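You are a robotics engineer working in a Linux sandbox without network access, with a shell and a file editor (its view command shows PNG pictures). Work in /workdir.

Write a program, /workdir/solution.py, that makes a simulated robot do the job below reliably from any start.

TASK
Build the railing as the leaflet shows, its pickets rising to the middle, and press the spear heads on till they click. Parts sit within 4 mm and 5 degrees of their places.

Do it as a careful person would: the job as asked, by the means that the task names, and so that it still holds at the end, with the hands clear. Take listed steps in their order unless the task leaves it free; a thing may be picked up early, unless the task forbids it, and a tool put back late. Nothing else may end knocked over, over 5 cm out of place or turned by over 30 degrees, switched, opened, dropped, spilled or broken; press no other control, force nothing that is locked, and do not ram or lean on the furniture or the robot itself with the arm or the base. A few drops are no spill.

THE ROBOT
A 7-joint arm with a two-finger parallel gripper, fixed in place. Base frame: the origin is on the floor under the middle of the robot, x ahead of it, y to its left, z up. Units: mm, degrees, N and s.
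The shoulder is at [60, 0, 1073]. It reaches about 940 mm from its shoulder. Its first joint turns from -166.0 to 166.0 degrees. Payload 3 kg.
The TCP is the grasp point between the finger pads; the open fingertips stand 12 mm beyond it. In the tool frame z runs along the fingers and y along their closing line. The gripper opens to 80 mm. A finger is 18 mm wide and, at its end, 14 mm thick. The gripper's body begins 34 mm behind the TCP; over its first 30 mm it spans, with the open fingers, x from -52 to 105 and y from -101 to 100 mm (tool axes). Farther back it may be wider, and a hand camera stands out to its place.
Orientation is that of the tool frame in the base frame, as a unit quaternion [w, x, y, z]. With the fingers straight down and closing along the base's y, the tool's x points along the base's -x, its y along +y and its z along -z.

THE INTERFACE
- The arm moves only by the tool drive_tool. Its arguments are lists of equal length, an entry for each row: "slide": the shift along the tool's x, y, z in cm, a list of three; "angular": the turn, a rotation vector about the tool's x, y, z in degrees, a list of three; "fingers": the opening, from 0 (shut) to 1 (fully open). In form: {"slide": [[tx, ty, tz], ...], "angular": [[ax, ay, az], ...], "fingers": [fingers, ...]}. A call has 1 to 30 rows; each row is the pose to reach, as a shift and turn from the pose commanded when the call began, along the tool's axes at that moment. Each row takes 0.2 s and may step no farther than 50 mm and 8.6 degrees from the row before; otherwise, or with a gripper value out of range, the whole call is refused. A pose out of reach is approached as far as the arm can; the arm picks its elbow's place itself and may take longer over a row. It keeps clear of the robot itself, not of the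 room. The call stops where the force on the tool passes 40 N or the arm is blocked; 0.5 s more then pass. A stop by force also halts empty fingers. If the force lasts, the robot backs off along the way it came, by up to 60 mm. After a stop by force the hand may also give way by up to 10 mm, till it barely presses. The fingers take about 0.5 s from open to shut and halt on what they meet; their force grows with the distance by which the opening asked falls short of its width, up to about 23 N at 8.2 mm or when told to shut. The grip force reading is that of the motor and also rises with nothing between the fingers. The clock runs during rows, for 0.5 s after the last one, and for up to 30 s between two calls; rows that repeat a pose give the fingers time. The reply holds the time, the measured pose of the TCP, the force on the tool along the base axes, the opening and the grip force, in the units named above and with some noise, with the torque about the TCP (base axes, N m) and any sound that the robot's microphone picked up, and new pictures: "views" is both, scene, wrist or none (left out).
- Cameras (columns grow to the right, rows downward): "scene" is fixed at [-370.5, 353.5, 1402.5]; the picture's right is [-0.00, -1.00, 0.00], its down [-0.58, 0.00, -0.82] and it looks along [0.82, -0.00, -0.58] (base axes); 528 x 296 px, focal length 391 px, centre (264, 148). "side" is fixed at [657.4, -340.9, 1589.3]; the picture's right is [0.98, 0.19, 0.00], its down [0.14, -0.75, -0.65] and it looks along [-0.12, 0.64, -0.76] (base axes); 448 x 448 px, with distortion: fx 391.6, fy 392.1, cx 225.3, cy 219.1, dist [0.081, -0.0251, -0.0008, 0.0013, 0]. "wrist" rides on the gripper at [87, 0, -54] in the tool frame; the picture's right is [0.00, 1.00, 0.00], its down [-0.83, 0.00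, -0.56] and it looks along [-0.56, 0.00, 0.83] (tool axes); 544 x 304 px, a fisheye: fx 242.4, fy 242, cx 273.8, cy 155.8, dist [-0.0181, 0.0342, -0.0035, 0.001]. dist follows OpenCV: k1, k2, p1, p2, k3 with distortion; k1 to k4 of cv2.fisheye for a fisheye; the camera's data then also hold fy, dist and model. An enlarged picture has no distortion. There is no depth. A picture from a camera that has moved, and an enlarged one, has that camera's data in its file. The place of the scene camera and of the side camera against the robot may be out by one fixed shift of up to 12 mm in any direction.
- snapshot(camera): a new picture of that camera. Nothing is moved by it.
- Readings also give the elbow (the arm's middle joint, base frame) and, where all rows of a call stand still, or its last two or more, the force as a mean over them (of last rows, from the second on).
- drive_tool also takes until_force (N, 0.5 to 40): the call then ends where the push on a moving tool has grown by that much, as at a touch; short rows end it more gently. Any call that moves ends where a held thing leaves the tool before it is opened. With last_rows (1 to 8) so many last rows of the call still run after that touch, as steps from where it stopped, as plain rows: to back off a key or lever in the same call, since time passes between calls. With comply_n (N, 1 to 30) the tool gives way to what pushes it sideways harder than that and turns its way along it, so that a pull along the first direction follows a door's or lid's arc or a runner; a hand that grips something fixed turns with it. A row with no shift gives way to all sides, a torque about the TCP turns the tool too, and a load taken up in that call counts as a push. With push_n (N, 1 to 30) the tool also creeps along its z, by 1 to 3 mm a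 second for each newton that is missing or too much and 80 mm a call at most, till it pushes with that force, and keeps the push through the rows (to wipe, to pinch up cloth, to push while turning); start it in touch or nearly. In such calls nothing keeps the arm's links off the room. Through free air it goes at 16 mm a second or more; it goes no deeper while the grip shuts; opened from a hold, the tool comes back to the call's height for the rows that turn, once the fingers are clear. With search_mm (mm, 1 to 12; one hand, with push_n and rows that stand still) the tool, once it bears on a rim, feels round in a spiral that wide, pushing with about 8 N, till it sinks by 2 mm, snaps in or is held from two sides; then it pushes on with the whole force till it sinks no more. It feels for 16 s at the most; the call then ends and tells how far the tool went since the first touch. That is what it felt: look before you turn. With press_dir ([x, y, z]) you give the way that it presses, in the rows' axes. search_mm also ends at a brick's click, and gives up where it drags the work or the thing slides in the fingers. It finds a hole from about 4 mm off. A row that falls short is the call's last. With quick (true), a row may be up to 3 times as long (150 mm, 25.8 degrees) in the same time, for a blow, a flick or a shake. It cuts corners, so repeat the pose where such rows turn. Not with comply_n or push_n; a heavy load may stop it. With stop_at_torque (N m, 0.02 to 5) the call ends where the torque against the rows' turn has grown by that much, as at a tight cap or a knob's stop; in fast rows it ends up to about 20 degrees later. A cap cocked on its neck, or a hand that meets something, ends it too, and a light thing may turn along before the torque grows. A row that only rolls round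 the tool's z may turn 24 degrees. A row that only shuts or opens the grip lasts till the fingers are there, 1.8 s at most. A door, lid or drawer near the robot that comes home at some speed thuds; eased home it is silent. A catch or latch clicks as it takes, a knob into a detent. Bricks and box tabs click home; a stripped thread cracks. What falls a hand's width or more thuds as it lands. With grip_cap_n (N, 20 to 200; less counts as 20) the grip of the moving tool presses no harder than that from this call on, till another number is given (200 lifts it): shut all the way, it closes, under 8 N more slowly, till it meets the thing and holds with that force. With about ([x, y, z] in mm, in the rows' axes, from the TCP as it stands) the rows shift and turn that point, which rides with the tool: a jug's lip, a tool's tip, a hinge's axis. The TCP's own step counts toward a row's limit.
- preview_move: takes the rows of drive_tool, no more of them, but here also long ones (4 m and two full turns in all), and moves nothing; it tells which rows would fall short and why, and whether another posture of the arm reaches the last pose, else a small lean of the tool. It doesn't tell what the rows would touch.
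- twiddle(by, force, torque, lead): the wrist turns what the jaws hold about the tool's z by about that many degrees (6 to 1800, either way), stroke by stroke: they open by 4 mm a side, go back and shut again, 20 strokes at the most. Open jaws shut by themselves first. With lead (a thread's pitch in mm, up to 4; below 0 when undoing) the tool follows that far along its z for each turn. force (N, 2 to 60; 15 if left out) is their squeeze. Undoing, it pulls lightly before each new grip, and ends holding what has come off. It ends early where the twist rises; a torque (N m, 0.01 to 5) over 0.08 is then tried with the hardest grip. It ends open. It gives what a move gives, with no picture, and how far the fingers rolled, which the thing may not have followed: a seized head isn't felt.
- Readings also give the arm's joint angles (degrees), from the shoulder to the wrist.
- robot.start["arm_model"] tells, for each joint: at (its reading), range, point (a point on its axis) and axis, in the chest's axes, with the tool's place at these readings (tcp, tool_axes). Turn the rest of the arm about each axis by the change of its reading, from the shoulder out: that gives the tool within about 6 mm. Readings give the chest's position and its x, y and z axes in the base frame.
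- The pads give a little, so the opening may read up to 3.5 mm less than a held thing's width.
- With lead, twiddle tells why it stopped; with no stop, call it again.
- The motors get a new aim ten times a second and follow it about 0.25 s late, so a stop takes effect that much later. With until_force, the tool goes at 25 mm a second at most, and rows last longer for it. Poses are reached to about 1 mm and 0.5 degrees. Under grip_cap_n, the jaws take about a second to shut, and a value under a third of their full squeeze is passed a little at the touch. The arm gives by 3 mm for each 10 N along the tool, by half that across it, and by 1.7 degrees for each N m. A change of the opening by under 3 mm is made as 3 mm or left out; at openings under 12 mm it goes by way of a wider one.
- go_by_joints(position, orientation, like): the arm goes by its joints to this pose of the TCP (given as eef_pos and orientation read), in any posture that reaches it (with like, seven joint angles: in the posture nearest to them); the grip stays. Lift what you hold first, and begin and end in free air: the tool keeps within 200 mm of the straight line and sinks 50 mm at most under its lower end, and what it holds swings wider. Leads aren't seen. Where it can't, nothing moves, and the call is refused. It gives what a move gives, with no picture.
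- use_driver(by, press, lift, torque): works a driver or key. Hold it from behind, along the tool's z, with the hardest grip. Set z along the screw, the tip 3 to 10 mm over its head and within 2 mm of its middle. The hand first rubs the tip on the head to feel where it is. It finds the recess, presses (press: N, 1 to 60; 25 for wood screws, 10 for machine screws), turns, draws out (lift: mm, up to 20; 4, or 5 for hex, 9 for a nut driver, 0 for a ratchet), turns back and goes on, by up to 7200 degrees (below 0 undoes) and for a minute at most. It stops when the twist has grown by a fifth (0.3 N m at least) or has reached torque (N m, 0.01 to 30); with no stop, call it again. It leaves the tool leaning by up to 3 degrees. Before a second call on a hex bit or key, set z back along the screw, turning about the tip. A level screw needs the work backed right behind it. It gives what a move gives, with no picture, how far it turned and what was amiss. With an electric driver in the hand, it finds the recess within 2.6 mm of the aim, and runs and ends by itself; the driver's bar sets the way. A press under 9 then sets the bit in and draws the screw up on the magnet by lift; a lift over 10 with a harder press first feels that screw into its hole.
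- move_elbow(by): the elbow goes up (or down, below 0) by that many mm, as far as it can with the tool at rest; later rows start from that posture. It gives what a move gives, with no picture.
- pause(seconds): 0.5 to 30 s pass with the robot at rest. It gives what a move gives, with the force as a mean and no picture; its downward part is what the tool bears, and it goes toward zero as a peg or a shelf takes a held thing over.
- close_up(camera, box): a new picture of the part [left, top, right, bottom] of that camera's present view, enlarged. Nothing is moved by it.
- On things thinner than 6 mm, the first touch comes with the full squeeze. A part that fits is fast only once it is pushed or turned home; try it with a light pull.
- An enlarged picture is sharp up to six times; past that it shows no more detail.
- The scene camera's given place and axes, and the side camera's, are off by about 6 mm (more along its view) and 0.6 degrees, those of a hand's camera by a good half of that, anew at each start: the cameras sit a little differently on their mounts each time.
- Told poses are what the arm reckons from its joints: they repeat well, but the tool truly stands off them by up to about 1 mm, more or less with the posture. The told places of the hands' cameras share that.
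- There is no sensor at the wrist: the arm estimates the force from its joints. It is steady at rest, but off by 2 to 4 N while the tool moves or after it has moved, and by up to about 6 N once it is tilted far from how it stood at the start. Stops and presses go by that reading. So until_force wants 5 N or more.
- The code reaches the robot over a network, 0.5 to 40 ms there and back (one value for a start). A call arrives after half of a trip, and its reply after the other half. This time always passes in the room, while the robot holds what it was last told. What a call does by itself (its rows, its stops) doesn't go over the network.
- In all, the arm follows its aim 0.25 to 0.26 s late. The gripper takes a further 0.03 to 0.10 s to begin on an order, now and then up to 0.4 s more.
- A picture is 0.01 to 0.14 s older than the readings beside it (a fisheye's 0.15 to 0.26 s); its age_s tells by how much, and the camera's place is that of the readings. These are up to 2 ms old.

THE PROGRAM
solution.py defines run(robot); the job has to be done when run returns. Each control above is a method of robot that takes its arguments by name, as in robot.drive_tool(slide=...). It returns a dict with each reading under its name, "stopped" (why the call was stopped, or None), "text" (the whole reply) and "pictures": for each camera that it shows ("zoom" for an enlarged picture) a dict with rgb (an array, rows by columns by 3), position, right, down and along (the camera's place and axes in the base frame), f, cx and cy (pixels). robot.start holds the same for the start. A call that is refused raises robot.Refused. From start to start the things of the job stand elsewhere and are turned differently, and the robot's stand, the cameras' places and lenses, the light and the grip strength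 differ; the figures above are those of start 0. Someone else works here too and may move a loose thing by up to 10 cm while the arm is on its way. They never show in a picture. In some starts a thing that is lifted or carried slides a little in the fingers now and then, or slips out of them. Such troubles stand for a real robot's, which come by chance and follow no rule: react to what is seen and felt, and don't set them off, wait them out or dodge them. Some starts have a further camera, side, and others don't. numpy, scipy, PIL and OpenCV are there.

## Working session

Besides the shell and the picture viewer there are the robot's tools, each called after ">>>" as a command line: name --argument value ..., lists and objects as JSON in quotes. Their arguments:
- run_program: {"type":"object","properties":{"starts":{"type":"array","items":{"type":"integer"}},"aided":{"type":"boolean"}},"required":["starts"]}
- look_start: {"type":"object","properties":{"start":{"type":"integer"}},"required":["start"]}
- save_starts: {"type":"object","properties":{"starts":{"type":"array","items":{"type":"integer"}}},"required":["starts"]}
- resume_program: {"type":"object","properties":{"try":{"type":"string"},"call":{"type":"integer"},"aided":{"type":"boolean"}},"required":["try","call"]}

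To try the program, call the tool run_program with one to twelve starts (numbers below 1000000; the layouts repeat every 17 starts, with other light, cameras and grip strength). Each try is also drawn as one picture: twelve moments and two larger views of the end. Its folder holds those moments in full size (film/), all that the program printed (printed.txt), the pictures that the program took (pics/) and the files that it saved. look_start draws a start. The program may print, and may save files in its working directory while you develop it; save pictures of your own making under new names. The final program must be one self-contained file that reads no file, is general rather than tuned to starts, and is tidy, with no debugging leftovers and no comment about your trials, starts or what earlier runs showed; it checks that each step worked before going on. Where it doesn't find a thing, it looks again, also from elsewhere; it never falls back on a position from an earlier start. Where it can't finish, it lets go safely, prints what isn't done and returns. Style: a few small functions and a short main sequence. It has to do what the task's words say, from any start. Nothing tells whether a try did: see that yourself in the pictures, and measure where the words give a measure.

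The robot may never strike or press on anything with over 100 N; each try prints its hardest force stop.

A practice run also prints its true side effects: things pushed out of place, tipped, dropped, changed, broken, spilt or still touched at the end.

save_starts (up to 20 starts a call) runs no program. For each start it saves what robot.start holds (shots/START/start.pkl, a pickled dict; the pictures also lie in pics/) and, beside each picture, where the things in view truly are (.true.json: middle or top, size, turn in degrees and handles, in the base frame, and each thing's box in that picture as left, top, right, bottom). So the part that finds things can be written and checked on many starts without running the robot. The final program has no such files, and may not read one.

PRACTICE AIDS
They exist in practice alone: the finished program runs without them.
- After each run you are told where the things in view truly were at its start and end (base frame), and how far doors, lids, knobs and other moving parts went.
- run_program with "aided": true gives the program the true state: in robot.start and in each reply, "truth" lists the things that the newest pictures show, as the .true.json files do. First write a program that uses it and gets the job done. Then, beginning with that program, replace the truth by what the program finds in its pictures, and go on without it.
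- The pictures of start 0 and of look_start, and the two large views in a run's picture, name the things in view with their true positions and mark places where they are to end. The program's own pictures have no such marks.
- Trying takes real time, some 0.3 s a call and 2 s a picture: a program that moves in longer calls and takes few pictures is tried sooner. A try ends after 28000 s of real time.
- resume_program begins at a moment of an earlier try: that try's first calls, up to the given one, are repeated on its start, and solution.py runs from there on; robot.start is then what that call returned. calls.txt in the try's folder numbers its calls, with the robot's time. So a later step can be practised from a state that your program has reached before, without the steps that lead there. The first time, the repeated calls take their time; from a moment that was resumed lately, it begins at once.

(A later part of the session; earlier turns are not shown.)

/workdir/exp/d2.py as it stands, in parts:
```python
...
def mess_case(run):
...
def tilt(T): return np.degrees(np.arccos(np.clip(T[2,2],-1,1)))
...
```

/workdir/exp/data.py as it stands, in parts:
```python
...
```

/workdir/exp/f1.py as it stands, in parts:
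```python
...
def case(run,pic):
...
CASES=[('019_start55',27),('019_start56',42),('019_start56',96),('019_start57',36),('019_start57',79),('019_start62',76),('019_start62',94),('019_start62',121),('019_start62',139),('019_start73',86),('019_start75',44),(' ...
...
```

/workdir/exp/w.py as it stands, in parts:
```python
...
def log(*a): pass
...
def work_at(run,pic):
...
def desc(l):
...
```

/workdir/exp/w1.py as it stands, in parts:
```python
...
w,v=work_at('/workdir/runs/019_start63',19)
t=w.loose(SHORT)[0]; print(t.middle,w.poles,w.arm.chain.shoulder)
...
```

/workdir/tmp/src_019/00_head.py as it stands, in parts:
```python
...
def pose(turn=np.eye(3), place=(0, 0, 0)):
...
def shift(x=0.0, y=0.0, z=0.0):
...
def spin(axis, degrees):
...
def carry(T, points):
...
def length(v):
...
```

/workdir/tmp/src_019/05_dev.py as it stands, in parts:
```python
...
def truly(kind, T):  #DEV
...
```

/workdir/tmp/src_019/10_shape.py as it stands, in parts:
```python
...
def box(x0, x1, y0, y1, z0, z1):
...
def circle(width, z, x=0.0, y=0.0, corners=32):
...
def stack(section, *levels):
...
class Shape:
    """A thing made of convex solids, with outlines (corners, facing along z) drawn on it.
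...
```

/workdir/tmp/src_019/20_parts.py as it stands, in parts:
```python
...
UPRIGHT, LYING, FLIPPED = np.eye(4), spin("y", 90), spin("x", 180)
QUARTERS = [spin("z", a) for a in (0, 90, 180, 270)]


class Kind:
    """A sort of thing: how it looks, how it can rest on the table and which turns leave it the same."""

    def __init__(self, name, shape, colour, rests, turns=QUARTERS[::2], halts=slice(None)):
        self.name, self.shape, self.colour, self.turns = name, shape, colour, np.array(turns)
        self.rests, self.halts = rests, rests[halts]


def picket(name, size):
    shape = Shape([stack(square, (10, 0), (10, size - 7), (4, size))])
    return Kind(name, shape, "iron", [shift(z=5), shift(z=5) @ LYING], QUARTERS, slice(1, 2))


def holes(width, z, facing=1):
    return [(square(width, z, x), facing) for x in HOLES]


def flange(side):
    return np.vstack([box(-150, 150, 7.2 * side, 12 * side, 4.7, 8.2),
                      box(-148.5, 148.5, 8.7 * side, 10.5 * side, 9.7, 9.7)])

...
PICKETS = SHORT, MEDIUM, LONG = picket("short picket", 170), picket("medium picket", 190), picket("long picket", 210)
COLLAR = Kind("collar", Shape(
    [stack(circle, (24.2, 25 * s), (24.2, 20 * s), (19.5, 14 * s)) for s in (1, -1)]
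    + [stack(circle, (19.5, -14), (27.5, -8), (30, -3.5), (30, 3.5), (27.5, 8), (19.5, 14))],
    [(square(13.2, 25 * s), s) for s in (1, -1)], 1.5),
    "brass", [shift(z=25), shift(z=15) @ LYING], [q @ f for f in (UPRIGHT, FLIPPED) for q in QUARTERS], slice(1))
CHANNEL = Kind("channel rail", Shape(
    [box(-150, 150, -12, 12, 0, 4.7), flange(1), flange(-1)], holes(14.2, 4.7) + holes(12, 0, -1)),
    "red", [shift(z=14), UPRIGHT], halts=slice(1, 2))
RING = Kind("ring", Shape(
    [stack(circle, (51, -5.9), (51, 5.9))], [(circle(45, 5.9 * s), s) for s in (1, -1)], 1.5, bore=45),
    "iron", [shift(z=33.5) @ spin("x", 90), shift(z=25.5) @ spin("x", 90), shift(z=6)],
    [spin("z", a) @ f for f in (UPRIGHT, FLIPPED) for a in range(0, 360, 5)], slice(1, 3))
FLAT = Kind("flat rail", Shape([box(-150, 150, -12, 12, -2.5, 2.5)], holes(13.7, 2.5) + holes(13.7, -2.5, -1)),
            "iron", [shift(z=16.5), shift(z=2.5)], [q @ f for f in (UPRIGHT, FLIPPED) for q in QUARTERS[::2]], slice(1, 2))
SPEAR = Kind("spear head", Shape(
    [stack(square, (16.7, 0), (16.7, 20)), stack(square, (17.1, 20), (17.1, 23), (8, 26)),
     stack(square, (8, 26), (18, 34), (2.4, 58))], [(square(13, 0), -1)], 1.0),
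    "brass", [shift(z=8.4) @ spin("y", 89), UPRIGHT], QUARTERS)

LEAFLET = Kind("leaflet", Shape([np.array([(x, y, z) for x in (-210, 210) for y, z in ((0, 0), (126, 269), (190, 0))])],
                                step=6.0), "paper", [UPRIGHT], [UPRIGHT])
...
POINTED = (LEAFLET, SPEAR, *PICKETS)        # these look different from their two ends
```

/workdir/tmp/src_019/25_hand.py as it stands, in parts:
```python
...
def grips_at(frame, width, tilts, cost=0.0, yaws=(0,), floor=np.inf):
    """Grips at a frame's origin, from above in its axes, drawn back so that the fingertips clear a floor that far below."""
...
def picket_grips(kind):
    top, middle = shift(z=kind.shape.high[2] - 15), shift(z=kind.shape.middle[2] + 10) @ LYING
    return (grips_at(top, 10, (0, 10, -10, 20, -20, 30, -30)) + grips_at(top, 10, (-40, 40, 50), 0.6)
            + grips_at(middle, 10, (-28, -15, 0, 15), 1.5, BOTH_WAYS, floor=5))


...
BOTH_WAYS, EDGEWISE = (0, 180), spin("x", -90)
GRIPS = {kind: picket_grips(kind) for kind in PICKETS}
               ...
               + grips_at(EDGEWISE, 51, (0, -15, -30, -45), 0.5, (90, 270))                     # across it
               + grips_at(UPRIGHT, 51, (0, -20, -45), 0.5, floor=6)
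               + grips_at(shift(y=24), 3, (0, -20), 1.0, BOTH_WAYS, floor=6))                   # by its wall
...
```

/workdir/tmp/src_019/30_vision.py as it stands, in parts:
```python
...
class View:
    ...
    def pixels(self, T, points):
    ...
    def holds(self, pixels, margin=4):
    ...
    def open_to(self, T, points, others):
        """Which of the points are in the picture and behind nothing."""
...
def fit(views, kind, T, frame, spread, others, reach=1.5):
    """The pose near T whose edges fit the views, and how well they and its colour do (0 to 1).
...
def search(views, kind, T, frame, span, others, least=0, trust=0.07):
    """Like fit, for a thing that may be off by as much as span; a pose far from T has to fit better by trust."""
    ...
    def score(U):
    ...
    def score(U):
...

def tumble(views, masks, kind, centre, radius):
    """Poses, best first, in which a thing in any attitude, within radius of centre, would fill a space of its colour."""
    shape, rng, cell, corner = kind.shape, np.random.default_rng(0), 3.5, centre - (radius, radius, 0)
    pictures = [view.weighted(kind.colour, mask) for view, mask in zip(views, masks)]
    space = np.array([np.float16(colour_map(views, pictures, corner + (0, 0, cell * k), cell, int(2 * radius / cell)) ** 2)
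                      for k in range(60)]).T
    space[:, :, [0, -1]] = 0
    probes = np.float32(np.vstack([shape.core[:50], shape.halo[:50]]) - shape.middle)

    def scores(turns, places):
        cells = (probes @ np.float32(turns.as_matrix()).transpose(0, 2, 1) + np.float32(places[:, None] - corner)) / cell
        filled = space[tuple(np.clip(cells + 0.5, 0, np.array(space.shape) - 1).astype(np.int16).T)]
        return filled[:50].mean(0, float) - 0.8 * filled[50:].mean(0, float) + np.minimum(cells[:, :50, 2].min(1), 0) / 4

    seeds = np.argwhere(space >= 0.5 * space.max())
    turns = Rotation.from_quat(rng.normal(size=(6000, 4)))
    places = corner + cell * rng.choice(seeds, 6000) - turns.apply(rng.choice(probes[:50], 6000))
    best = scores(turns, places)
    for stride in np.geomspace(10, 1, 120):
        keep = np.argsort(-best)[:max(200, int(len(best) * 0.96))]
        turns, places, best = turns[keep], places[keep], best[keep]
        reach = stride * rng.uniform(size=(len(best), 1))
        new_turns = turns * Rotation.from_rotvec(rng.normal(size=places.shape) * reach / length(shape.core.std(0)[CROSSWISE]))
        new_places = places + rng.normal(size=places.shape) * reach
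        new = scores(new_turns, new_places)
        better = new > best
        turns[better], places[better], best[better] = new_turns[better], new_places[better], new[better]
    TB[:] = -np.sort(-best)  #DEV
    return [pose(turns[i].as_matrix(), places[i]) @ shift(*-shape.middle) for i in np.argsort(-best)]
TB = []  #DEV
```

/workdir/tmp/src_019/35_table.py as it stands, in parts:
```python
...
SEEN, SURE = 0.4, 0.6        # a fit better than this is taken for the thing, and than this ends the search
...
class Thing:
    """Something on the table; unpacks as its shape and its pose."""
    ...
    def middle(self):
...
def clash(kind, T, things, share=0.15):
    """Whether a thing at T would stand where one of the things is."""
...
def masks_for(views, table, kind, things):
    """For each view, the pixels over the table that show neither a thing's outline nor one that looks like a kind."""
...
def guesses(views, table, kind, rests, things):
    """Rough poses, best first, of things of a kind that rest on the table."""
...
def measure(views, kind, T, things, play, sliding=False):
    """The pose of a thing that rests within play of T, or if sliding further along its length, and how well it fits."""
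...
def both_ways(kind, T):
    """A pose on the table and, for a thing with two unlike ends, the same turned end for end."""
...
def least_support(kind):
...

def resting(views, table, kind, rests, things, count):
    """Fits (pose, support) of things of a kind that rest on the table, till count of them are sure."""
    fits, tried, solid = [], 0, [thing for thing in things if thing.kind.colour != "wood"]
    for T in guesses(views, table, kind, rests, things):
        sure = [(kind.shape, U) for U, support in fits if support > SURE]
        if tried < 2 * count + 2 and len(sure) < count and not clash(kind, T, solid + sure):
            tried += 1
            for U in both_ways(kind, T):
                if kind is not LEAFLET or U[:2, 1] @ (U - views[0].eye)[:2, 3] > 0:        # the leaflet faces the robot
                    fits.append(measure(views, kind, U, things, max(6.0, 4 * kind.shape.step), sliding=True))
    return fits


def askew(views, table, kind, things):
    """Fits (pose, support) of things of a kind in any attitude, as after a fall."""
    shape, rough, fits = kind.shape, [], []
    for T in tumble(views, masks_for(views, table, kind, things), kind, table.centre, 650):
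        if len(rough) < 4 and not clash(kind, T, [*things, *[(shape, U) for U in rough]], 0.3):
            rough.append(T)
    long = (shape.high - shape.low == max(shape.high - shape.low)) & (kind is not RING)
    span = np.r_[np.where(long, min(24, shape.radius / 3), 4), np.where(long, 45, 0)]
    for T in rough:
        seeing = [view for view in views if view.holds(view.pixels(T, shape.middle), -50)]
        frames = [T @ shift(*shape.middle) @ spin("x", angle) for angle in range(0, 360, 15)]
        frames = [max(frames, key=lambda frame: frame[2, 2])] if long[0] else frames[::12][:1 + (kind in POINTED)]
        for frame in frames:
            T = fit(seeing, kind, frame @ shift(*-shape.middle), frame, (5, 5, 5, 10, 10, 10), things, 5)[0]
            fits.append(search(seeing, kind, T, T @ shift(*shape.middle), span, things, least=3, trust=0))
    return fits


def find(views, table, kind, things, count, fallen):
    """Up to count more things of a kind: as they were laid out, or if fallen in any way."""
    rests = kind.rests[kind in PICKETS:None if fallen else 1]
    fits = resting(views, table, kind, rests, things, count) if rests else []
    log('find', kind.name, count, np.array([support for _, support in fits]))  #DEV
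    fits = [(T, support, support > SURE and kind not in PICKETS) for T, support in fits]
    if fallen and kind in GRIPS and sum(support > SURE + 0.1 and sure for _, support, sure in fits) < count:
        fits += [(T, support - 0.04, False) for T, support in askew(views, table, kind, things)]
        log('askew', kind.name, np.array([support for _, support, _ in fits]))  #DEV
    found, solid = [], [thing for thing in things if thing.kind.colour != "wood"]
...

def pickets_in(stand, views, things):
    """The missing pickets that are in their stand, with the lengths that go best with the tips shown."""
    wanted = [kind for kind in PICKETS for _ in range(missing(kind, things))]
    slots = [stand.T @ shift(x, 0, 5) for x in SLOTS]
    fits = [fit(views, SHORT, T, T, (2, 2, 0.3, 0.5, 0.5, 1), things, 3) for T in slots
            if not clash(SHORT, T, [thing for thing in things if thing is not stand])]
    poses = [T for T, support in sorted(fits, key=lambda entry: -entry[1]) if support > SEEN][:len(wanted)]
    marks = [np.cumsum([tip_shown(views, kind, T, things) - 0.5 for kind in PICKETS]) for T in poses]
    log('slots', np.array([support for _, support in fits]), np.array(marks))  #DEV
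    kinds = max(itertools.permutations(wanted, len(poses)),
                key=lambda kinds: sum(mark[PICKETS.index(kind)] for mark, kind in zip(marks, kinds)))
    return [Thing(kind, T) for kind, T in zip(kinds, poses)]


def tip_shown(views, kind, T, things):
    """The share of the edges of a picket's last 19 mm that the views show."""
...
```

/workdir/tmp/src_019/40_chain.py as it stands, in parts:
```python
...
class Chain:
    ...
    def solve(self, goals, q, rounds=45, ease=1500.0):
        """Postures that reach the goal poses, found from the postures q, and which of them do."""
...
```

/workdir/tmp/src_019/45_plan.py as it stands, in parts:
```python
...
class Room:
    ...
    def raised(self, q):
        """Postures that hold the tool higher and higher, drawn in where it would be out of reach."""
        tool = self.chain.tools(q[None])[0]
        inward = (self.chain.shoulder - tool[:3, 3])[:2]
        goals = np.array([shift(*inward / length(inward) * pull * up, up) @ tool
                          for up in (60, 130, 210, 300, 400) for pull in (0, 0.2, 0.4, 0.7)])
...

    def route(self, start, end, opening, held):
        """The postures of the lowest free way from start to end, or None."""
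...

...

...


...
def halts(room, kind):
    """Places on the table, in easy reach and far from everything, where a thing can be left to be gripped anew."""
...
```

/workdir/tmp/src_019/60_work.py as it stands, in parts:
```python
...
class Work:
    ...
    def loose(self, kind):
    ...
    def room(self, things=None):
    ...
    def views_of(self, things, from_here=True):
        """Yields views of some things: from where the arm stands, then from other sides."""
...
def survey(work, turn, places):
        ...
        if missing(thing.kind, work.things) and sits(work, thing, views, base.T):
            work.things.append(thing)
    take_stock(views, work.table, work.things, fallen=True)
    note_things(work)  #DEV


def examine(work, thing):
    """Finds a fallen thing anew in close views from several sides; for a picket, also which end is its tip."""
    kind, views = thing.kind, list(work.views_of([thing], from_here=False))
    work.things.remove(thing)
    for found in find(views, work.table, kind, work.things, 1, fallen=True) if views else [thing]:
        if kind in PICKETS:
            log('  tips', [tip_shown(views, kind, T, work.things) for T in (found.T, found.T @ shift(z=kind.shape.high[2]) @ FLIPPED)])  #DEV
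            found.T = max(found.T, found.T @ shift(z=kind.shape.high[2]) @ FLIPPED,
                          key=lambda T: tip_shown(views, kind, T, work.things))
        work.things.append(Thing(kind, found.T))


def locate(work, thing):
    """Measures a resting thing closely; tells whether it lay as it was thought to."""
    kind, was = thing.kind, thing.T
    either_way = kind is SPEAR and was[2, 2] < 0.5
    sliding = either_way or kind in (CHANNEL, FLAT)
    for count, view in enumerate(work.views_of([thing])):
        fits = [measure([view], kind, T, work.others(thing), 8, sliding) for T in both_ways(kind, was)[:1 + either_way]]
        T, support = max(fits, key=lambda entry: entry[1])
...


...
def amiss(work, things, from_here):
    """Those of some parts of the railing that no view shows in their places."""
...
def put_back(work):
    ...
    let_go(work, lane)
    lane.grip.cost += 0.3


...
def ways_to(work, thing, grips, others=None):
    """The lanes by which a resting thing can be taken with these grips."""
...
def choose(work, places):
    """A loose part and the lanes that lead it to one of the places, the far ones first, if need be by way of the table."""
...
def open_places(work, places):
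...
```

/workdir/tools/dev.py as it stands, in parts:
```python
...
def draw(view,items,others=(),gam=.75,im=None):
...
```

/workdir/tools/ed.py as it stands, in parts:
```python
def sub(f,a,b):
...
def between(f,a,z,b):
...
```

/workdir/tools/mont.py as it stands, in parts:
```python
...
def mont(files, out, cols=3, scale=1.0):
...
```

```bash
cd /workdir && export OMP_NUM_THREADS=1 OPENBLAS_NUM_THREADS=1 && python - <<'E' && bash tools/build.sh
exec(open('/workdir/tools/ed.py').read())
# route
between('45_plan.py','''        goals = np.array([shift(*inward / length(inward)''','''    def route(''','''        postures = [q]
        for up in (60, 130, 210, 300, 400):
            goals = np.array([shift(*inward / length(inward) * pull * up, up) @ tool for pull in (0, 0.2, 0.4, 0.7)])
            for ease in (0, 1500):
                found, reached = self.chain.solve(goals, [q] * 4, rounds=25, ease=ease)
                if reached.any():
                    postures.append(found[reached.argmax()])
                    break
        return postures

''')
# tumble
sub('30_vision.py','''def tumble(views''','''def betters(places, scores):
    """For each of the places, how many in the same square of the table have a higher score."""
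    squares = places[:, :2] // 80 @ (1, 1000)
    order, counts = np.lexsort((-scores, squares)), np.zeros(len(scores))
    counts[order] = np.arange(len(order)) - np.searchsorted(squares[order], squares[order])
    return counts


def tumble(views''')
sub('30_vision.py','for k in range(60)]).T','for k in range(72)]).T')
sub('30_vision.py','''    seeds = np.argwhere(space >= 0.5 * space.max())
''','''    seeds = np.argwhere(space >= 0.3 * space.max())
    seeds = seeds[betters(cell * seeds, space[tuple(seeds.T)]) < 250]
''')
sub('30_vision.py','keep = np.argsort(-best)[:max(200, int(len(best) * 0.96))]','keep = np.argsort(betters(places, best) / 500 - best)[:max(300, int(len(best) * 0.96))]')
sub('30_vision.py','''    TB[:] = -np.sort(-best)  #DEV
    return [pose(turns[i].as_matrix(), places[i]) @ shift(*-shape.middle) for i in np.argsort(-best)]
TB = []  #DEV
''','''    order = np.argsort(betters(places, best) / 100 - best)
    return [pose(turns[i].as_matrix(), places[i]) @ shift(*-shape.middle) for i in order]


''')
between('35_table.py','def resting(','def pickets_in(','''def resting(views, table, kind, rests, things, count):
    """Fits (pose, support) of things of a kind that rest on the table, till count of them are sure."""
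    fits, tried, solid = [], 0, [thing for thing in things if thing.kind.colour != "wood"]
    for T in guesses(views, table, kind, rests, things):
        sure = [(kind.shape, U) for U, support in fits if support > SURE]
        if tried < 2 * (count + len(rests)) and len(sure) < count and not clash(kind, T, solid + sure):
            tried += 1
            for U in both_ways(kind, T):
                if kind is not LEAFLET or U[:2, 1] @ (U - views[0].eye)[:2, 3] > 0:        # the leaflet faces the robot
                    fits.append(measure(views, kind, U, things, max(6.0, 4 * kind.shape.step), sliding=True))
    return fits


def refits(views, kind, T, things):
    """Fits (pose, support) of a thing in any attitude whose place and long axis are roughly those of T."""
    shape, fits = kind.shape, []
    long = (shape.high - shape.low == max(shape.high - shape.low)) & (kind is not RING)
    span = np.r_[np.where(long, min(24, shape.radius / 3), 4), np.where(long, 45, 0)]
    seeing = [view for view in views if view.holds(view.pixels(T, shape.middle), -50)]
    frames = [T @ shift(*shape.middle) @ spin("x", angle) for angle in range(0, 360, 15)]
    for frame in [max(frames, key=lambda frame: frame[2, 2])] if long[0] else frames[::12][:1 + (kind in POINTED)]:
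        T = fit(seeing, kind, frame @ shift(*-shape.middle), frame, (5, 5, 5, 10, 10, 10), things, 5)[0]
        fits.append(search(seeing, kind, T, T @ shift(*shape.middle), span, things, least=3, trust=0))
    return fits


def askew(views, table, kind, things, count, centre, radius):
    """Fits of things of a kind in any attitude, as after a fall, within radius of centre, till count of them are sure."""
    rough, fits, sure = [], [], 0
    for T in tumble(views, masks_for(views, table, kind, things), kind, centre, radius):
        if len(rough) < (3 if sure >= count else 8) and not clash(kind, T, [*things, *rough], 0.3):
            rough.append((kind.shape, T))
            fits += refits(views, kind, T, things)
            sure += fits[-1][1] > SURE
    return fits


def find(views, table, kind, things, count, fallen):
    """Up to count more things of a kind: as they were laid out, or if fallen in any way."""
    rests = kind.rests[kind in PICKETS:None if fallen else 1]
    fits = resting(views, table, kind, rests, things, count) if rests else []
    log('find', kind.name, count, np.array([support for _, support in fits]))  #DEV
    fits = [(T, support, support > SURE and kind not in PICKETS) for T, support in fits]
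    if fallen and kind in GRIPS and sum(support > SURE + 0.1 and sure for _, support, sure in fits) < count:
        fits += [(T, support - 0.04, False) for T, support in askew(views, table, kind, things, count, table.centre, 650)]
        log('askew', kind.name, np.array([support for _, support, _ in fits]))  #DEV
    found, solid = [], [thing for thing in things if thing.kind.colour != "wood"]
    for T, support, sure in sorted(fits, key=lambda entry: -entry[1]):
        if support > least_support(kind) and len(found) < count and not clash(kind, T, solid + found):
            found.append(Thing(kind, T, doubtful=fallen and kind in GRIPS and not sure))
            log('  found', kind.name, support, sure, carry(T, kind.shape.middle), np.degrees(np.arccos(T[2, 2] * .99999)), truly(kind, T))  #DEV
    return found


''')
between('60_work.py','def examine(','def locate(','''def examine(work, thing):
    """Measures a fallen thing in close views from several sides, and forgets it if they do not show it."""
    kind, others, views = thing.kind, work.others(thing), list(work.views_of([thing], from_here=False))
    thing.doubtful = False
    if not views:
        return
    below = np.array([*thing.middle[:2], work.table.centre[2]])
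    fits = refits(views, kind, thing.T, others) + askew(views, work.table, kind, others, 1, below, kind.shape.radius + 80)
    thing.T, support = max(fits, key=lambda entry: entry[1])
    log('  found close', kind.name, np.array([support for _, support in fits]), thing.middle, np.degrees(np.arccos(thing.T[2, 2] * .99999)), truly(kind, thing.T))  #DEV
    if support < (SEEN if kind is CHANNEL else SEEN + 0.12):
        work.things.remove(thing)
    elif kind in PICKETS:
        ends = thing.T, thing.T @ shift(z=kind.shape.high[2]) @ FLIPPED
        log('  tips', [tip_shown(views, kind, T, others) for T in ends])  #DEV
        thing.T = max(ends, key=lambda T: tip_shown(views, kind, T, others))


''')
sub('60_work.py','''            work.things.append(thing)
    take_stock''','''            work.things.append(thing)
            if amiss(work, [thing], False):
                work.things.remove(thing)
    take_stock''')
sub('60_work.py','lane.grip.cost += 0.3','lane.grip.cost += 0.5')
sub('25_hand.py','grips_at(UPRIGHT, 51, (0, -20, -45), 0.5, floor=6)','grips_at(UPRIGHT, 51, (0, -20, -45, 31), 0.5, floor=6)')
sub('25_hand.py','''            + grips_at(middle, 10, (-28, -15, 0, 15), 1.5, BOTH_WAYS, floor=5))''','''            + grips_at(middle, 10, (-28, -15, 0, 15), 1.5, BOTH_WAYS, floor=5)
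            + [grip for x in (-45, -25, 30, 55) for grip in grips_at(middle @ shift(x), 10, (-25, 0), 2.5, BOTH_WAYS, floor=5)])''')
sub('20_parts.py','[shift(z=5), shift(z=5) @ LYING], QUARTERS, slice(1, 2))','[shift(z=5), shift(z=5) @ LYING, UPRIGHT], QUARTERS, slice(1, 3))')
E
cat > exp/w4.py <<'E'
exec(open('/workdir/exp/w.py').read())
def chain_plan(w,kind,n=5):
    places=[p for s in w.steps for p in open_places(w,s) if p.kind is kind]
    for _ in range(n):
        t0=time.time()
        try: t,on=choose(w,places)
        except Trouble as e: print('  ',e,[len(ways_to(w,t,GRIPS[kind])) for t in w.loose(kind)]); return False
        a=min(ways_to(w,t,on).values(),key=lambda l:l.cost+on[l.grip].cost); b=on[a.grip]
        r=w.room(w.others(t)).route(a.q,b.q,round(a.grip.width),(kind.shape,inverse(a.hold)))
        print('  ',desc(a),'>',desc(b),'goal' if b.place.base else ('halt',b.place.T[:3,3].round(),b.place.T[2,2].round()),'' if r else 'NO ROUTE',round(time.time()-t0),flush=True); t.T=b.place.T
        if b.place.base: return True
if __name__=='__main__':
  for run,pic,kind in (('55',42,MEDIUM),('73',105,RING),('75',123,RING)):
    print(run); chain_plan(work_at('/workdir/runs/019_start'+run,pic)[0],kind)
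E
python exp/w1.py | tail -1; python exp/w4.py
```

```text
1709 solution.py
[array([ 96.37,  39.46, -41.65,  67.72,  34.25,  77.24, 117.48]), array([ 36.37,  15.56,  -0.06,  48.65,  -1.84, 125.67,  -9.52]), array([36.09, 35.53, -0.16, 79.17, -1.53, 75.19, -8.41])]
55
   g19 t-25 c2.9 > g19 t65 c4.9 ('halt', array([688., -19., 740.]), np.float64(1.0))  10
   g0 t0 c0.0 > g0 t-0 c0.1 goal  2
73
   g12 t31 c0.8 > g12 t-59 c3.2 ('halt', array([104., 670., 764.]), np.float64(0.0))  73
   g0 t0 c0.1 > g0 t-10 c0.3 goal  2
75
   g12 t32 c1.3 > g12 t-59 c3.5 ('halt', array([163., 551., 765.]), np.float64(0.0))  62
   g0 t-10 c0.1 > g0 t-10 c0.6 goal  1
```

```bash
cd /workdir && export OMP_NUM_THREADS=1 OPENBLAS_NUM_THREADS=1 && (python exp/f1.py "range(0,26,2)" > tmp/o1.txt &  python exp/f1.py "range(1,26,2)" > tmp/o2.txt; wait; cat tmp/o1.txt tmp/o2.txt | sort -n -s -k1,1 | tee tmp/f1_new.txt)
```

```text
Still running in the background as job /tmp/bash_jobs.1000/192fff846558 (pid 9091).
```

```bash
cd /workdir && cat tmp/f1_new.txt; cat /tmp/bash_jobs.1000/192fff846558/stderr | tail -5
```

```text
0 55 medium picket 1:1 | tilt 90/90 e3 [0.94 0.9 ] [0.94 0.92 0.9 ] 19
1 56 long picket 1:1 | tilt 0/180 e8!!! [0.53 0.53 0.46] [0.74 0.61 0.58] 22
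2 56 channel rail 1:1 | tilt 176/6 e2 [0.43 0.42 0.42] [0.45 0.44 0.44] 48
3 57 short picket 1:1 | tilt 0/0 e1 [0.44 0.4  0.4 ] [0.86 0.85 0.44] 22
4 57 channel rail 1:0 | tilt 90 MISSED!!! [0.33 0.32 0.32] [0.38 0.35 0.33] 36
5 62 channel rail 1:1 | tilt 9/16 e2 [0.39 0.38 0.38] [0.49 0.48 0.47] 43
6 62 ring 1:1 | tilt 21/34 e3 [0.54 0.35 0.32] [0.56 0.54 0.35] 17
7 62 ring 1:1 | tilt 21/0 e10!!! [0.57 0.46 0.38] [0.57 0.46 0.43] 18
8 62 ring 1:1 | tilt 21/21 e3 [0.54 0.41 0.37] [0.55 0.54 0.41] 20
9 73 ring 1:1 | tilt 0/0 e2 [0.64] [0.64 0.57 0.56] 14
10 75 short picket 1:1 | tilt 106/106 e1 [0.57 0.54 0.54] [0.86 0.86 0.82] 23
11 75 ring 1:1 | tilt 0/0 e1 [0.6  0.47 0.46] [0.6  0.57 0.56] 18
12 76 channel rail 1:1 | tilt 6/6 e14!!! [0.43 0.39 0.39] [0.55 0.54 0.54] 44
13 76 ring 1:1 | tilt 20/22 e6 [0.58 0.53 0.51] [0.64 0.58 0.53] 19
14 17 long picket 1:1 | tilt 90/90 e1 [0.77 0.74] [0.86 0.84 0.77] 18
14 17 medium picket 1:1 | tilt 90/90 e1 [0.9  0.84] [0.9  0.84 0.84] 15
14 17 ring 1:1 | tilt 0/0 e15!!! [0.59 0.51 0.4 ] [0.59 0.57 0.51] 14
14 17 collar 1:1 | tilt 90/90 e1 [0.73] 3
15 18 ring 1:1 | tilt 9/7 e3 [0.52 0.46 0.42] [0.55 0.52 0.46] 20
16 19 ring 2:2 | tilt 90/90 e2 | tilt 0/0 e2 [0.75 0.51 0.19 0.13] [0.75 0.68 0.51 0.45] 21
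17 21 ring 1:1 | tilt 21/21 e2 [0.44 0.34 0.33] [0.56 0.55 0.53] 23
17 21 collar 1:1 | tilt 0/0 e2 [0.81 0.25] 6
18 22 long picket 1:1 | tilt 95/82 e132!!! [0.25 0.25 0.25] [0.5  0.48 0.46] 31
18 22 flat rail 1:1 | tilt 11/21 e4 [0.44 0.44 0.44] [0.69 0.54 0.44] 31
18 22 ring 1:1 | tilt 0/0 e2 [0.62] [0.62 0.6  0.46] 15
19 23 medium picket 1:1 | tilt 71/71 e0 [0.45 0.44 0.43] [0.77 0.74 0.45] 24
19 23 flat rail 1:1 | tilt 0/0 e1 [0.77] 6
19 23 ring 1:1 | tilt 0/0 e1 [0.61] [0.61 0.58 0.36] 12
19 23 collar 1:1 | tilt 90/90 e1 [0.75] 3
20 25 short picket 1:1 | tilt 90/90 e2 [0.31 0.31 0.27] [0.84 0.84 0.81] 23
20 25 channel rail 1:1 | tilt 0/0 e1 [0.46 0.44 0.43] [0.49 0.46 0.45] 51
20 25 ring 2:2 | tilt 67/67 e1 | tilt 18/18 e1 [0.53 0.39 0.38 0.35] [0.65 0.63 0.53 0.39] 20
20 25 collar 1:1 | tilt 90/90 e1 [0.71] 4
21 26 long picket 1:1 | tilt 0/32 e607!!! [0.49 0.49 0.4 ] [0.5  0.49 0.49] 27
21 26 ring 2:2 | tilt 0/0 e2 | tilt 12/0 e98!!! [0.63 0.56 0.54 0.51] [0.63 0.56 0.55 0.54] 21
22 28 short picket 2:2 | tilt 107/107 e1 | tilt 109/107 e132!!! [0.54 0.54 0.48 0.48] [0.8  0.79 0.74 0.74] 26
22 28 channel rail 1:1 | tilt 10/11 e2 [0.36 0.34 0.34] [0.46 0.46 0.46] 41
22 28 ring 2:2 | tilt 0/0 e2 | tilt 0/5 e2 [0.57 0.42 0.39 0.35] [0.57 0.54 0.53 0.42] 16
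22 28 collar 1:1 | tilt 90/90 e1 [0.66] [0.66 0.62 0.32] 12
23 30 short picket 1:1 | tilt 90/90 e1 [0.92 0.87] [0.92 0.87 0.86] 21
23 30 flat rail 1:1 | tilt 9/11 e1 [0.55 0.55 0.5 ] [0.72 0.72 0.57] 36
23 30 ring 2:2 | tilt 20/32 e2 | tilt 90/90 e1 [0.82 0.5  0.49 0.42] [0.82 0.76 0.57 0.5 ] 23
23 30 collar 1:1 | tilt 0/0 e1 [0.27 0.23] [0.77 0.3  0.3 ] 23
24 31 short picket 1:1 | tilt 90/90 e2 [0.89 0.88 0.21] [0.89 0.88 0.53] 21
24 31 flat rail 1:1 | tilt 0/3 e2 [0.44 0.41 0.4 ] [0.79 0.64 0.58] 18
24 31 ring 2:2 | tilt 90/90 e1 | tilt 90/90 e2 [0.8  0.34 0.3  0.26] [0.8  0.74 0.71 0.34] 14
24 31 collar 1:1 | tilt 0/0 e1 [0.8] 3
25 33 long picket 1:1 | tilt 14/166 e3 [0.33 0.33 0.23] [0.74 0.59 0.51] 22
25 33 ring 2:2 | tilt 90/90 e1 | tilt 22/28 e1 [0.79 0.5  0.31 0.29] [0.79 0.74 0.61 0.5 ] 20
25 33 collar 1:1 | tilt 90/89 e2 [0.34 0.27] [0.65 0.37 0.34] 22
```

```bash
cd /workdir && export OMP_NUM_THREADS=1 OPENBLAS_NUM_THREADS=1 && cat > exp/f2.py <<'E'
exec(open('/workdir/exp/f1.py').read().split("if __name__=='__main__':\n for")[0])
def get(i):
    r,pic=CASES[i]; run='/workdir/runs/'+r
    return case(run,pic) if pic else mess_case(run)[:4]
if __name__=='__main__':
  ims=[]
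  for i,kind in eval(sys.argv[1]):
    V,tb,things,lost=get(i); want=[t for t in lost if t['kind'] is kind]; print(i,[(t['name'],t['centre'],t['tilt']) for t in lost])
    F=find(V,tb,kind,things,len(want),True)
    for x in F: print('  F',x.middle,tilt(x.T).round())
    for c in [t['centre'] for t in want][-1:]+[x.middle for x in F][:1]:
        vs=sorted(V,key=lambda u:length(u.pixels(np.eye(4),np.array(c)[None])[0]-u.centre))[:2]
        for u in vs:
            p=u.pixels(np.eye(4),np.array(c)[None])[0]; im=draw(u,[tuple(x) for x in F],things)
            ims.append(cv2.resize(cv2.getRectSubPix(im,(180,180),tuple(map(float,p))),(360,360)))
  mont(ims,'/workdir/tmp/a.png',4)
E
rm -f tmp/a.png; python exp/f2.py "[(14,RING),(21,LONG),(21,RING)]"
```

```text
14 [('long picket', [519.0, 492.0, 745.0], 90), ('medium picket', [486.0, 623.0, 745.0], 90), ('cast collar', [189.0, 548.0, 755.0], 90), ('iron ring', [670.0, 243.0, 760.0], 180)]
  F [670.73 242.26 759.4 ] 156.0
21 [('long picket', [625.0, 595.0, 880.0], 0), ('iron ring', [699.0, -47.0, 746.0], 0), ('iron ring', [631.0, -119.0, 759.0], 168)]
  F [961.01  91.29 838.99] 32.0
21 [('long picket', [625.0, 595.0, 880.0], 0), ('iron ring', [699.0, -47.0, 746.0], 0), ('iron ring', [631.0, -119.0, 759.0], 168)]
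  F [697.37 -47.35 746.24] 0.0
  F [622.52 591.41 941.5 ] 89.0
```

View /workdir/tmp/a.png

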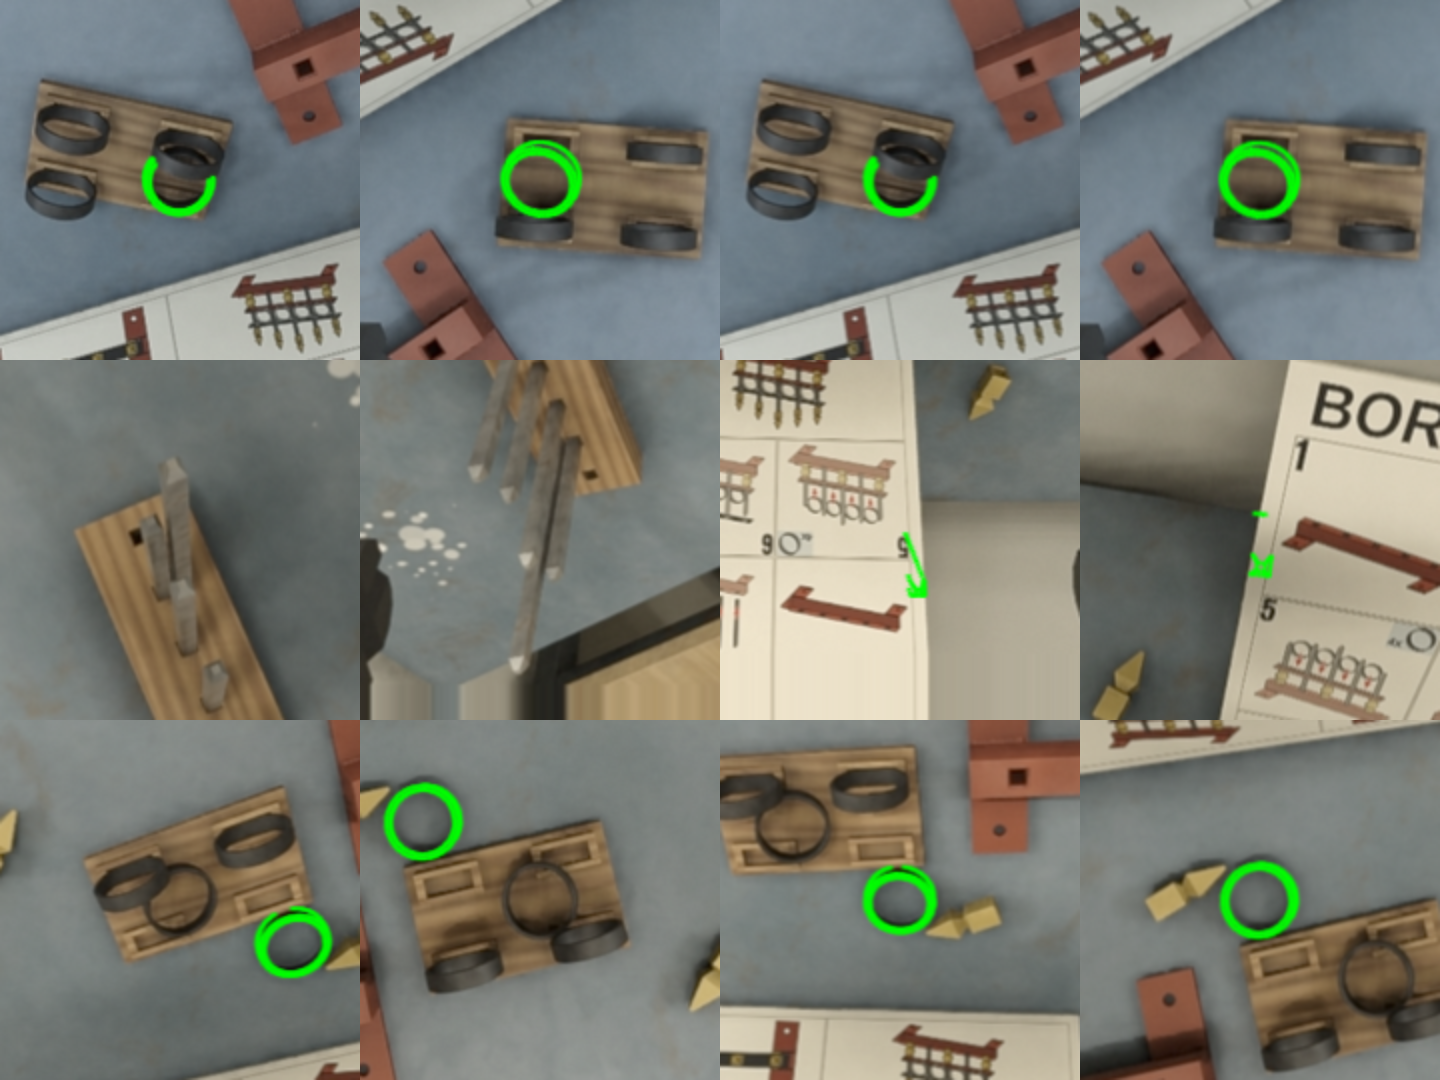

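```bash
cd /workdir && export OMP_NUM_THREADS=1 OPENBLAS_NUM_THREADS=1 && cat > exp/f3.py <<'E'
exec(open('/workdir/exp/f2.py').read().split("if __name__=='__main__':\n  ims")[0])
import inspect
SRC=open('/workdir/src/30_vision.py').read(); SRC=SRC[SRC.index('def tumble'):]
VAR={'cur':[], 'cap1000':[('< 250','< 1000')], 'w':[('rng.choice(seeds, 6000)','rng.choice(seeds, 6000, p=(lambda w:w/w.sum())(space[tuple(seeds.T)].astype(float)**2))'),('< 250','< 600')],
 'w15k':[('rng.choice(seeds, 6000)','rng.choice(seeds, 6000, p=(lambda w:w/w.sum())(space[tuple(seeds.T)].astype(float)**2))'),('< 250','< 600'),('6000','16000'),('/ 500','/ 1500')],
 'soft':[('/ 500','/ 2000'),('< 250','< 600')]}
FN={}
for n,subs in VAR.items():
    s=SRC
    for a,b in subs: assert a in s,a; s=s.replace(a,b)
    exec(s); FN[n]=tumble
for i in eval(sys.argv[1]):
    V,tb,things,lost=get(i)
    for kind in {t['kind'] for t in lost}-{COLLAR,SPEAR,CHANNEL,FLAT}:
        masks=masks_for(V,tb,kind,things); line=f'{i} {kind.name}'
        for n,f in FN.items():
            t0=time.time(); rough=[]
            for T in f(V,masks,kind,tb.centre,650):
                if len(rough)<12 and not clash(kind,T,[*things,*rough],.3): rough.append((kind.shape,T))
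            line+=f' | {n} '+','.join(str(next((k for k,(s,T) in enumerate(rough) if length(carry(T,s.middle)-t['centre'])<(25 if kind in PICKETS else 8)),'-')) for t in lost if t['kind'] is kind)+f' {time.time()-t0:.0f}s'
        print(line,flush=True)
E
(timeout 560 python exp/f3.py "[1,7,10,13,18,21,25]" > tmp/o1.txt &  timeout 560 python exp/f3.py "[3,6,8,15,17,19,22,23]" > tmp/o2.txt; wait; cat tmp/o1.txt tmp/o2.txt | sort -n -s -k1,1)
```

```text
1 long picket | cur 0 10s | cap1000 0 7s | w 0 7s | w15k 0 11s | soft 0 9s
3 short picket | cur 0 9s | cap1000 0 7s | w 0 8s | w15k 0 12s | soft 0 9s
6 ring | cur 0 11s | cap1000 0 8s | w 0 9s | w15k 0 13s | soft 0 9s
7 ring | cur - 11s | cap1000 9 10s | w 7 9s | w15k 6 13s | soft 6 8s
8 ring | cur 4 8s | cap1000 5 6s | w 8 6s | w15k 5 8s | soft 6 6s
10 short picket | cur 0 9s | cap1000 0 6s | w 0 6s | w15k 0 9s | soft 0 6s
13 ring | cur 0 8s | cap1000 0 7s | w 0 6s | w15k 0 8s | soft 0 6s
15 ring | cur 0 8s | cap1000 0 6s | w 0 6s | w15k 0 9s | soft 0 6s
17 ring | cur 0 7s | cap1000 0 6s | w 0 6s | w15k 0 9s | soft 0 7s
18 ring | cur 8 7s | cap1000 - 6s | w - 6s | w15k 7 10s | soft - 7s
18 long picket | cur - 7s | cap1000 - 8s | w - 10s | w15k - 14s | soft - 9s
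19 ring | cur - 9s | cap1000 - 8s | w - 10s | w15k - 12s | soft - 10s
19 medium picket | cur 1 12s | cap1000 0 11s | w 1 9s | w15k 2 10s | soft 1 6s
21 ring | cur 1,6 16s | cap1000 1,4 10s | w 1,7 9s | w15k 0,9 9s | soft 1,3 5s
21 long picket | cur 0 6s | cap1000 0 6s | w 0 8s | w15k 0 12s | soft 0 8s
22 ring | cur -,4 7s | cap1000 -,9 6s | w -,5 8s | w15k -,3 12s | soft -,3 8s
22 short picket | cur 0,4 7s | cap1000 0,3 7s | w 0,5 8s | w15k 0,2 12s | soft 0,5 7s
23 ring | cur 9,1 10s | cap1000 -,0 6s | w -,0 7s | w15k 10,1 12s | soft -,0 9s
23 short picket | cur 0 8s | cap1000 0 7s | w 0 8s | w15k 1 12s | soft 0 7s
25 ring | cur 0,2 10s | cap1000 0,2 8s | w 0,3 7s | w15k 0,3 12s | soft 0,4 8s
25 long picket | cur 0 8s | cap1000 - 6s | w 0 6s | w15k 0 14s | soft 0 8s
```

```bash
cd /workdir && export OMP_NUM_THREADS=1 OPENBLAS_NUM_THREADS=1 && grep -n "rests\|halts" src/*.py | grep -v "rests=\|arm.move" | cut -c1-170; grep -n "rests\[" tools/*.py exp/data.py | cut -c1-150
```

```text
src/20_parts.py:13:    def __init__(self, name, shape, colour, rests, turns=QUARTERS[::2], halts=slice(None)):
src/20_parts.py:15:        self.rests, self.halts = rests, rests[halts]
src/20_parts.py:43:    "red", [shift(z=14), UPRIGHT], halts=slice(1, 2))
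src/35_table.py:96:def guesses(views, table, kind, rests, things):
src/35_table.py:99:    spots = [entry for rest in rests for entry in spot(views, masks, kind, rest, table.centre, 650)]
src/35_table.py:104:    """The pose of a thing that rests within play of T, or if sliding further along its length, and how well it fits."""
src/35_table.py:121:def resting(views, table, kind, rests, things, count):
src/35_table.py:124:    for T in guesses(views, table, kind, rests, things):
src/35_table.py:126:        if tried < 2 * (count + len(rests)) and len(sure) < count and not clash(kind, T, solid + sure):
src/35_table.py:160:    rests = kind.rests[kind in PICKETS:None if fallen else 1]
src/35_table.py:161:    fits = resting(views, table, kind, rests, things, count) if rests else []
src/35_table.py:219:    for T in guesses(views, table, BASE, BASE.rests, [])[:5]:
src/45_plan.py:119:def halts(room, kind):
src/45_plan.py:125:    for rest, turn in itertools.product(kind.halts, QUARTERS):
src/45_plan.py:137:def by_way_of_halts(room, kind, grips, onward):
src/45_plan.py:138:    """Adds to the lanes onward (one for each grip) those to halts from which they can be reached."""
src/45_plan.py:139:    stops = [lanes(room, place, grips) for place in halts(room, kind)]
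src/50_arm.py:39:        path += [(self.T, *poses)[-1]] * rests
src/60_work.py:334:            onward = by_way_of_halts(work.room(), place.kind, grips, onward) if detour else onward
src/60_work.py:361:    found = [lane for halt in (halts(room, thing.kind) if grips else ()) for lane in lanes(room, halt, grips).values()]
exp/data.py:10:        k=NAMES[t['name']]; R=spin('z',t['yaw']+(180 if k is SPEAR else 0))@k.rests[0]; R[:3,3]=0
```

```bash
cd /workdir && export OMP_NUM_THREADS=1 OPENBLAS_NUM_THREADS=1 && python - <<'E' && bash tools/build.sh
exec(open('/workdir/tools/ed.py').read())
sub('30_vision.py','< 250]','< 500]')
sub('30_vision.py','''    turns = Rotation.from_quat(rng.normal(size=(6000, 4)))
    places = corner + cell * rng.choice(seeds, 6000) - turns.apply(rng.choice(probes[:50], 6000))''','''    turns = Rotation.from_quat(rng.normal(size=(12000, 4)))
    places = corner + cell * rng.choice(seeds, len(turns)) - turns.apply(rng.choice(probes[:50], len(turns)))''')
sub('30_vision.py','/ 500 - best','/ 1500 - best')
sub('35_table.py','''        fits.append(search(seeing, kind, T, T @ shift(*shape.middle), span, things, least=3, trust=0))
''','''        T, support = search(seeing, kind, T, T @ shift(*shape.middle), span, things, least=3, trust=0)
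        shown = sum(view.open_to(T, shape.core[:100], things).mean() for view in seeing)
        fits.append((T, support * min(1.0, shown)))
''')
sub('35_table.py','''    rests = kind.rests[kind in PICKETS:None if fallen else 1]
''','''    rests = kind.rests if fallen else [] if kind in PICKETS else kind.rests[:1]
''')
between('20_parts.py','class Kind:','def holes(','''class Kind:
    """A sort of thing: how it looks, which turns leave it the same, and how it rests on the table.

    The first of its rests is the usual one; halts are the poses in which it may be put down on the way.
    """

    def __init__(self, name, shape, colour, rests, turns=QUARTERS[::2], halts=()):
        self.name, self.shape, self.colour, self.turns = name, shape, colour, np.array(turns)
        self.rests, self.halts = rests, []
        for T in [turn @ halt for halt in halts for turn in QUARTERS]:
            if not any(np.allclose(T @ turn, other) for turn in turns for other in self.halts):
                self.halts.append(T)


def picket(name, size):
    shape = Shape([stack(square, (10, 0), (10, size - 7), (4, size))])
    return Kind(name, shape, "iron", [shift(z=5) @ LYING], QUARTERS, [shift(z=5) @ LYING, UPRIGHT])


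''')
sub('20_parts.py','''[q @ f for f in (UPRIGHT, FLIPPED) for q in QUARTERS], slice(1))''','''EIGHTHS, [shift(z=25)])''')
sub('20_parts.py','''QUARTERS = [spin("z", a) for a in (0, 90, 180, 270)]
''','''QUARTERS = [spin("z", a) for a in (0, 90, 180, 270)]
EIGHTHS = [turn @ way for way in (UPRIGHT, FLIPPED) for turn in QUARTERS]
''')
sub('20_parts.py','halts=slice(1, 2))','halts=[UPRIGHT])')
between('20_parts.py','RING = Kind(','SPEAR = Kind(','''RING_RESTS = [shift(z=33.5) @ spin("x", 90), shift(z=25.5) @ spin("x", 90), shift(z=6)]
RING = Kind("ring", Shape(
    [stack(circle, (51, -5.9), (51, 5.9))], [(circle(45, 5.9 * s), s) for s in (1, -1)], 1.5, bore=45),
    "iron", RING_RESTS, [spin("z", a) @ way for way in (UPRIGHT, FLIPPED) for a in range(0, 360, 5)], RING_RESTS[1:])
FLAT = Kind("flat rail", Shape([box(-150, 150, -12, 12, -2.5, 2.5)], holes(13.7, 2.5) + holes(13.7, -2.5, -1)),
            "iron", [shift(z=16.5), shift(z=2.5)], EIGHTHS[::2], [shift(z=2.5)])
SPEAR_RESTS = [shift(z=8.4) @ spin("y", 89), UPRIGHT]
''')
sub('20_parts.py','''"brass", [shift(z=8.4) @ spin("y", 89), UPRIGHT], QUARTERS)''','''"brass", SPEAR_RESTS, QUARTERS, SPEAR_RESTS)''')
sub('45_plan.py','''    for rest, turn in itertools.product(kind.halts, QUARTERS):
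        T = pose(room.table.T[:3, :3]) @ turn @ shift(*-carry(rest, kind.shape.middle)[:2]) @ rest
''','''    for rest in kind.halts:
        T = pose(room.table.T[:3, :3]) @ shift(*-carry(rest, kind.shape.middle)[:2]) @ rest
''')
E
sed -i 's/R=spin(.z.,t\[.yaw.\]+(180 if k is SPEAR else 0))@k.rests\[0\]/R=spin("z",t["yaw"]+(180 if k is SPEAR else 0))@(UPRIGHT if k in PICKETS else k.rests[0])/' exp/data.py; grep -n "rests" exp/data.py
python - <<'E'
exec(open('/workdir/tools/dev.py').read()); print({k.name:len(k.halts) for k in GRIPS})
E
(timeout 500 python exp/f1.py "[1,7,12,21,18]" > tmp/o1.txt &  timeout 500 python exp/w4.py > tmp/o2.txt; timeout 300 python exp/f1.py "[8,20,25]" >> tmp/o2.txt;  wait; cat tmp/o1.txt tmp/o2.txt)
```

```text
1719 solution.py
10:        k=NAMES[t['name']]; R=spin("z",t["yaw"]+(180 if k is SPEAR else 0))@(UPRIGHT if k in PICKETS else k.rests[0]); R[:3,3]=0
{'short picket': 5, 'medium picket': 5, 'long picket': 5, 'collar': 1, 'channel rail': 2, 'flat rail': 2, 'ring': 3, 'spear head': 5}
1 56 long picket 1:1 | tilt 0/0 e1 [0.53 0.53 0.46] [0.75 0.72 0.56] 20
7 62 ring 1:1 | tilt 21/0 e10!!! [0.57 0.46 0.38] [0.57 0.57 0.46] 30
12 76 channel rail 1:1 | tilt 6/9 e14!!! [0.43 0.39 0.39] [0.54 0.53 0.53] 53
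21 26 long picket 1:1 | tilt 0/0 e1 [0.67 0.54 0.54] [0.8  0.79 0.67] 24
21 26 ring 2:2 | tilt 0/0 e2 | tilt 12/0 e98!!! [0.56 0.54 0.51 0.51] [0.56 0.54 0.53 0.52] 18
18 22 long picket 1:1 | tilt 95/81 e127!!! [0.4  0.37 0.36] [0.47 0.46 0.45] 34
18 22 flat rail 1:1 | tilt 11/11 e1 [0.48 0.46 0.45] [0.88 0.79 0.48] 37
18 22 ring 1:1 | tilt 0/0 e2 [0.62] [0.62 0.59 0.41] 19
55
   g19 t-25 c2.9 > g19 t65 c4.9 ('halt', array([688., -19., 740.]), np.float64(1.0))  4
   g0 t0 c0.0 > g0 t-0 c0.1 goal  1
73
   g12 t31 c0.8 > g12 t-59 c3.2 ('halt', array([104., 670., 764.]), np.float64(0.0))  30
   g0 t0 c0.1 > g0 t-10 c0.3 goal  2
75
   g12 t32 c1.3 > g12 t-59 c3.5 ('halt', array([163., 551., 765.]), np.float64(0.0))  32
   g0 t-10 c0.1 > g0 t-10 c0.6 goal  2
8 62 ring 1:1 | tilt 21/21 e3 [0.54 0.41 0.37] [0.55 0.54 0.41] 32
20 25 short picket 1:1 | tilt 90/90 e2 [0.65 0.59] [0.85 0.84 0.83] 18
20 25 channel rail 1:1 | tilt 0/4 e1 [0.46 0.44 0.43] [0.49 0.49 0.49] 36
20 25 ring 2:2 | tilt 67/67 e1 | tilt 18/17 e1 [0.53 0.39 0.38 0.35] [0.65 0.62 0.53 0.39] 20
20 25 collar 1:1 | tilt 90/90 e1 [0.71] 4
25 33 long picket 1:1 | tilt 14/14 e2 [0.57 0.54 0.53] [0.73 0.68 0.57] 28
25 33 ring 2:2 | tilt 90/90 e1 | tilt 22/29 e2 [0.79 0.5  0.31 0.29] [0.79 0.74 0.58 0.5 ] 26
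25 33 collar 1:1 | tilt 90/89 e2 [0.34 0.27] [0.65 0.34 0.27] 22
```

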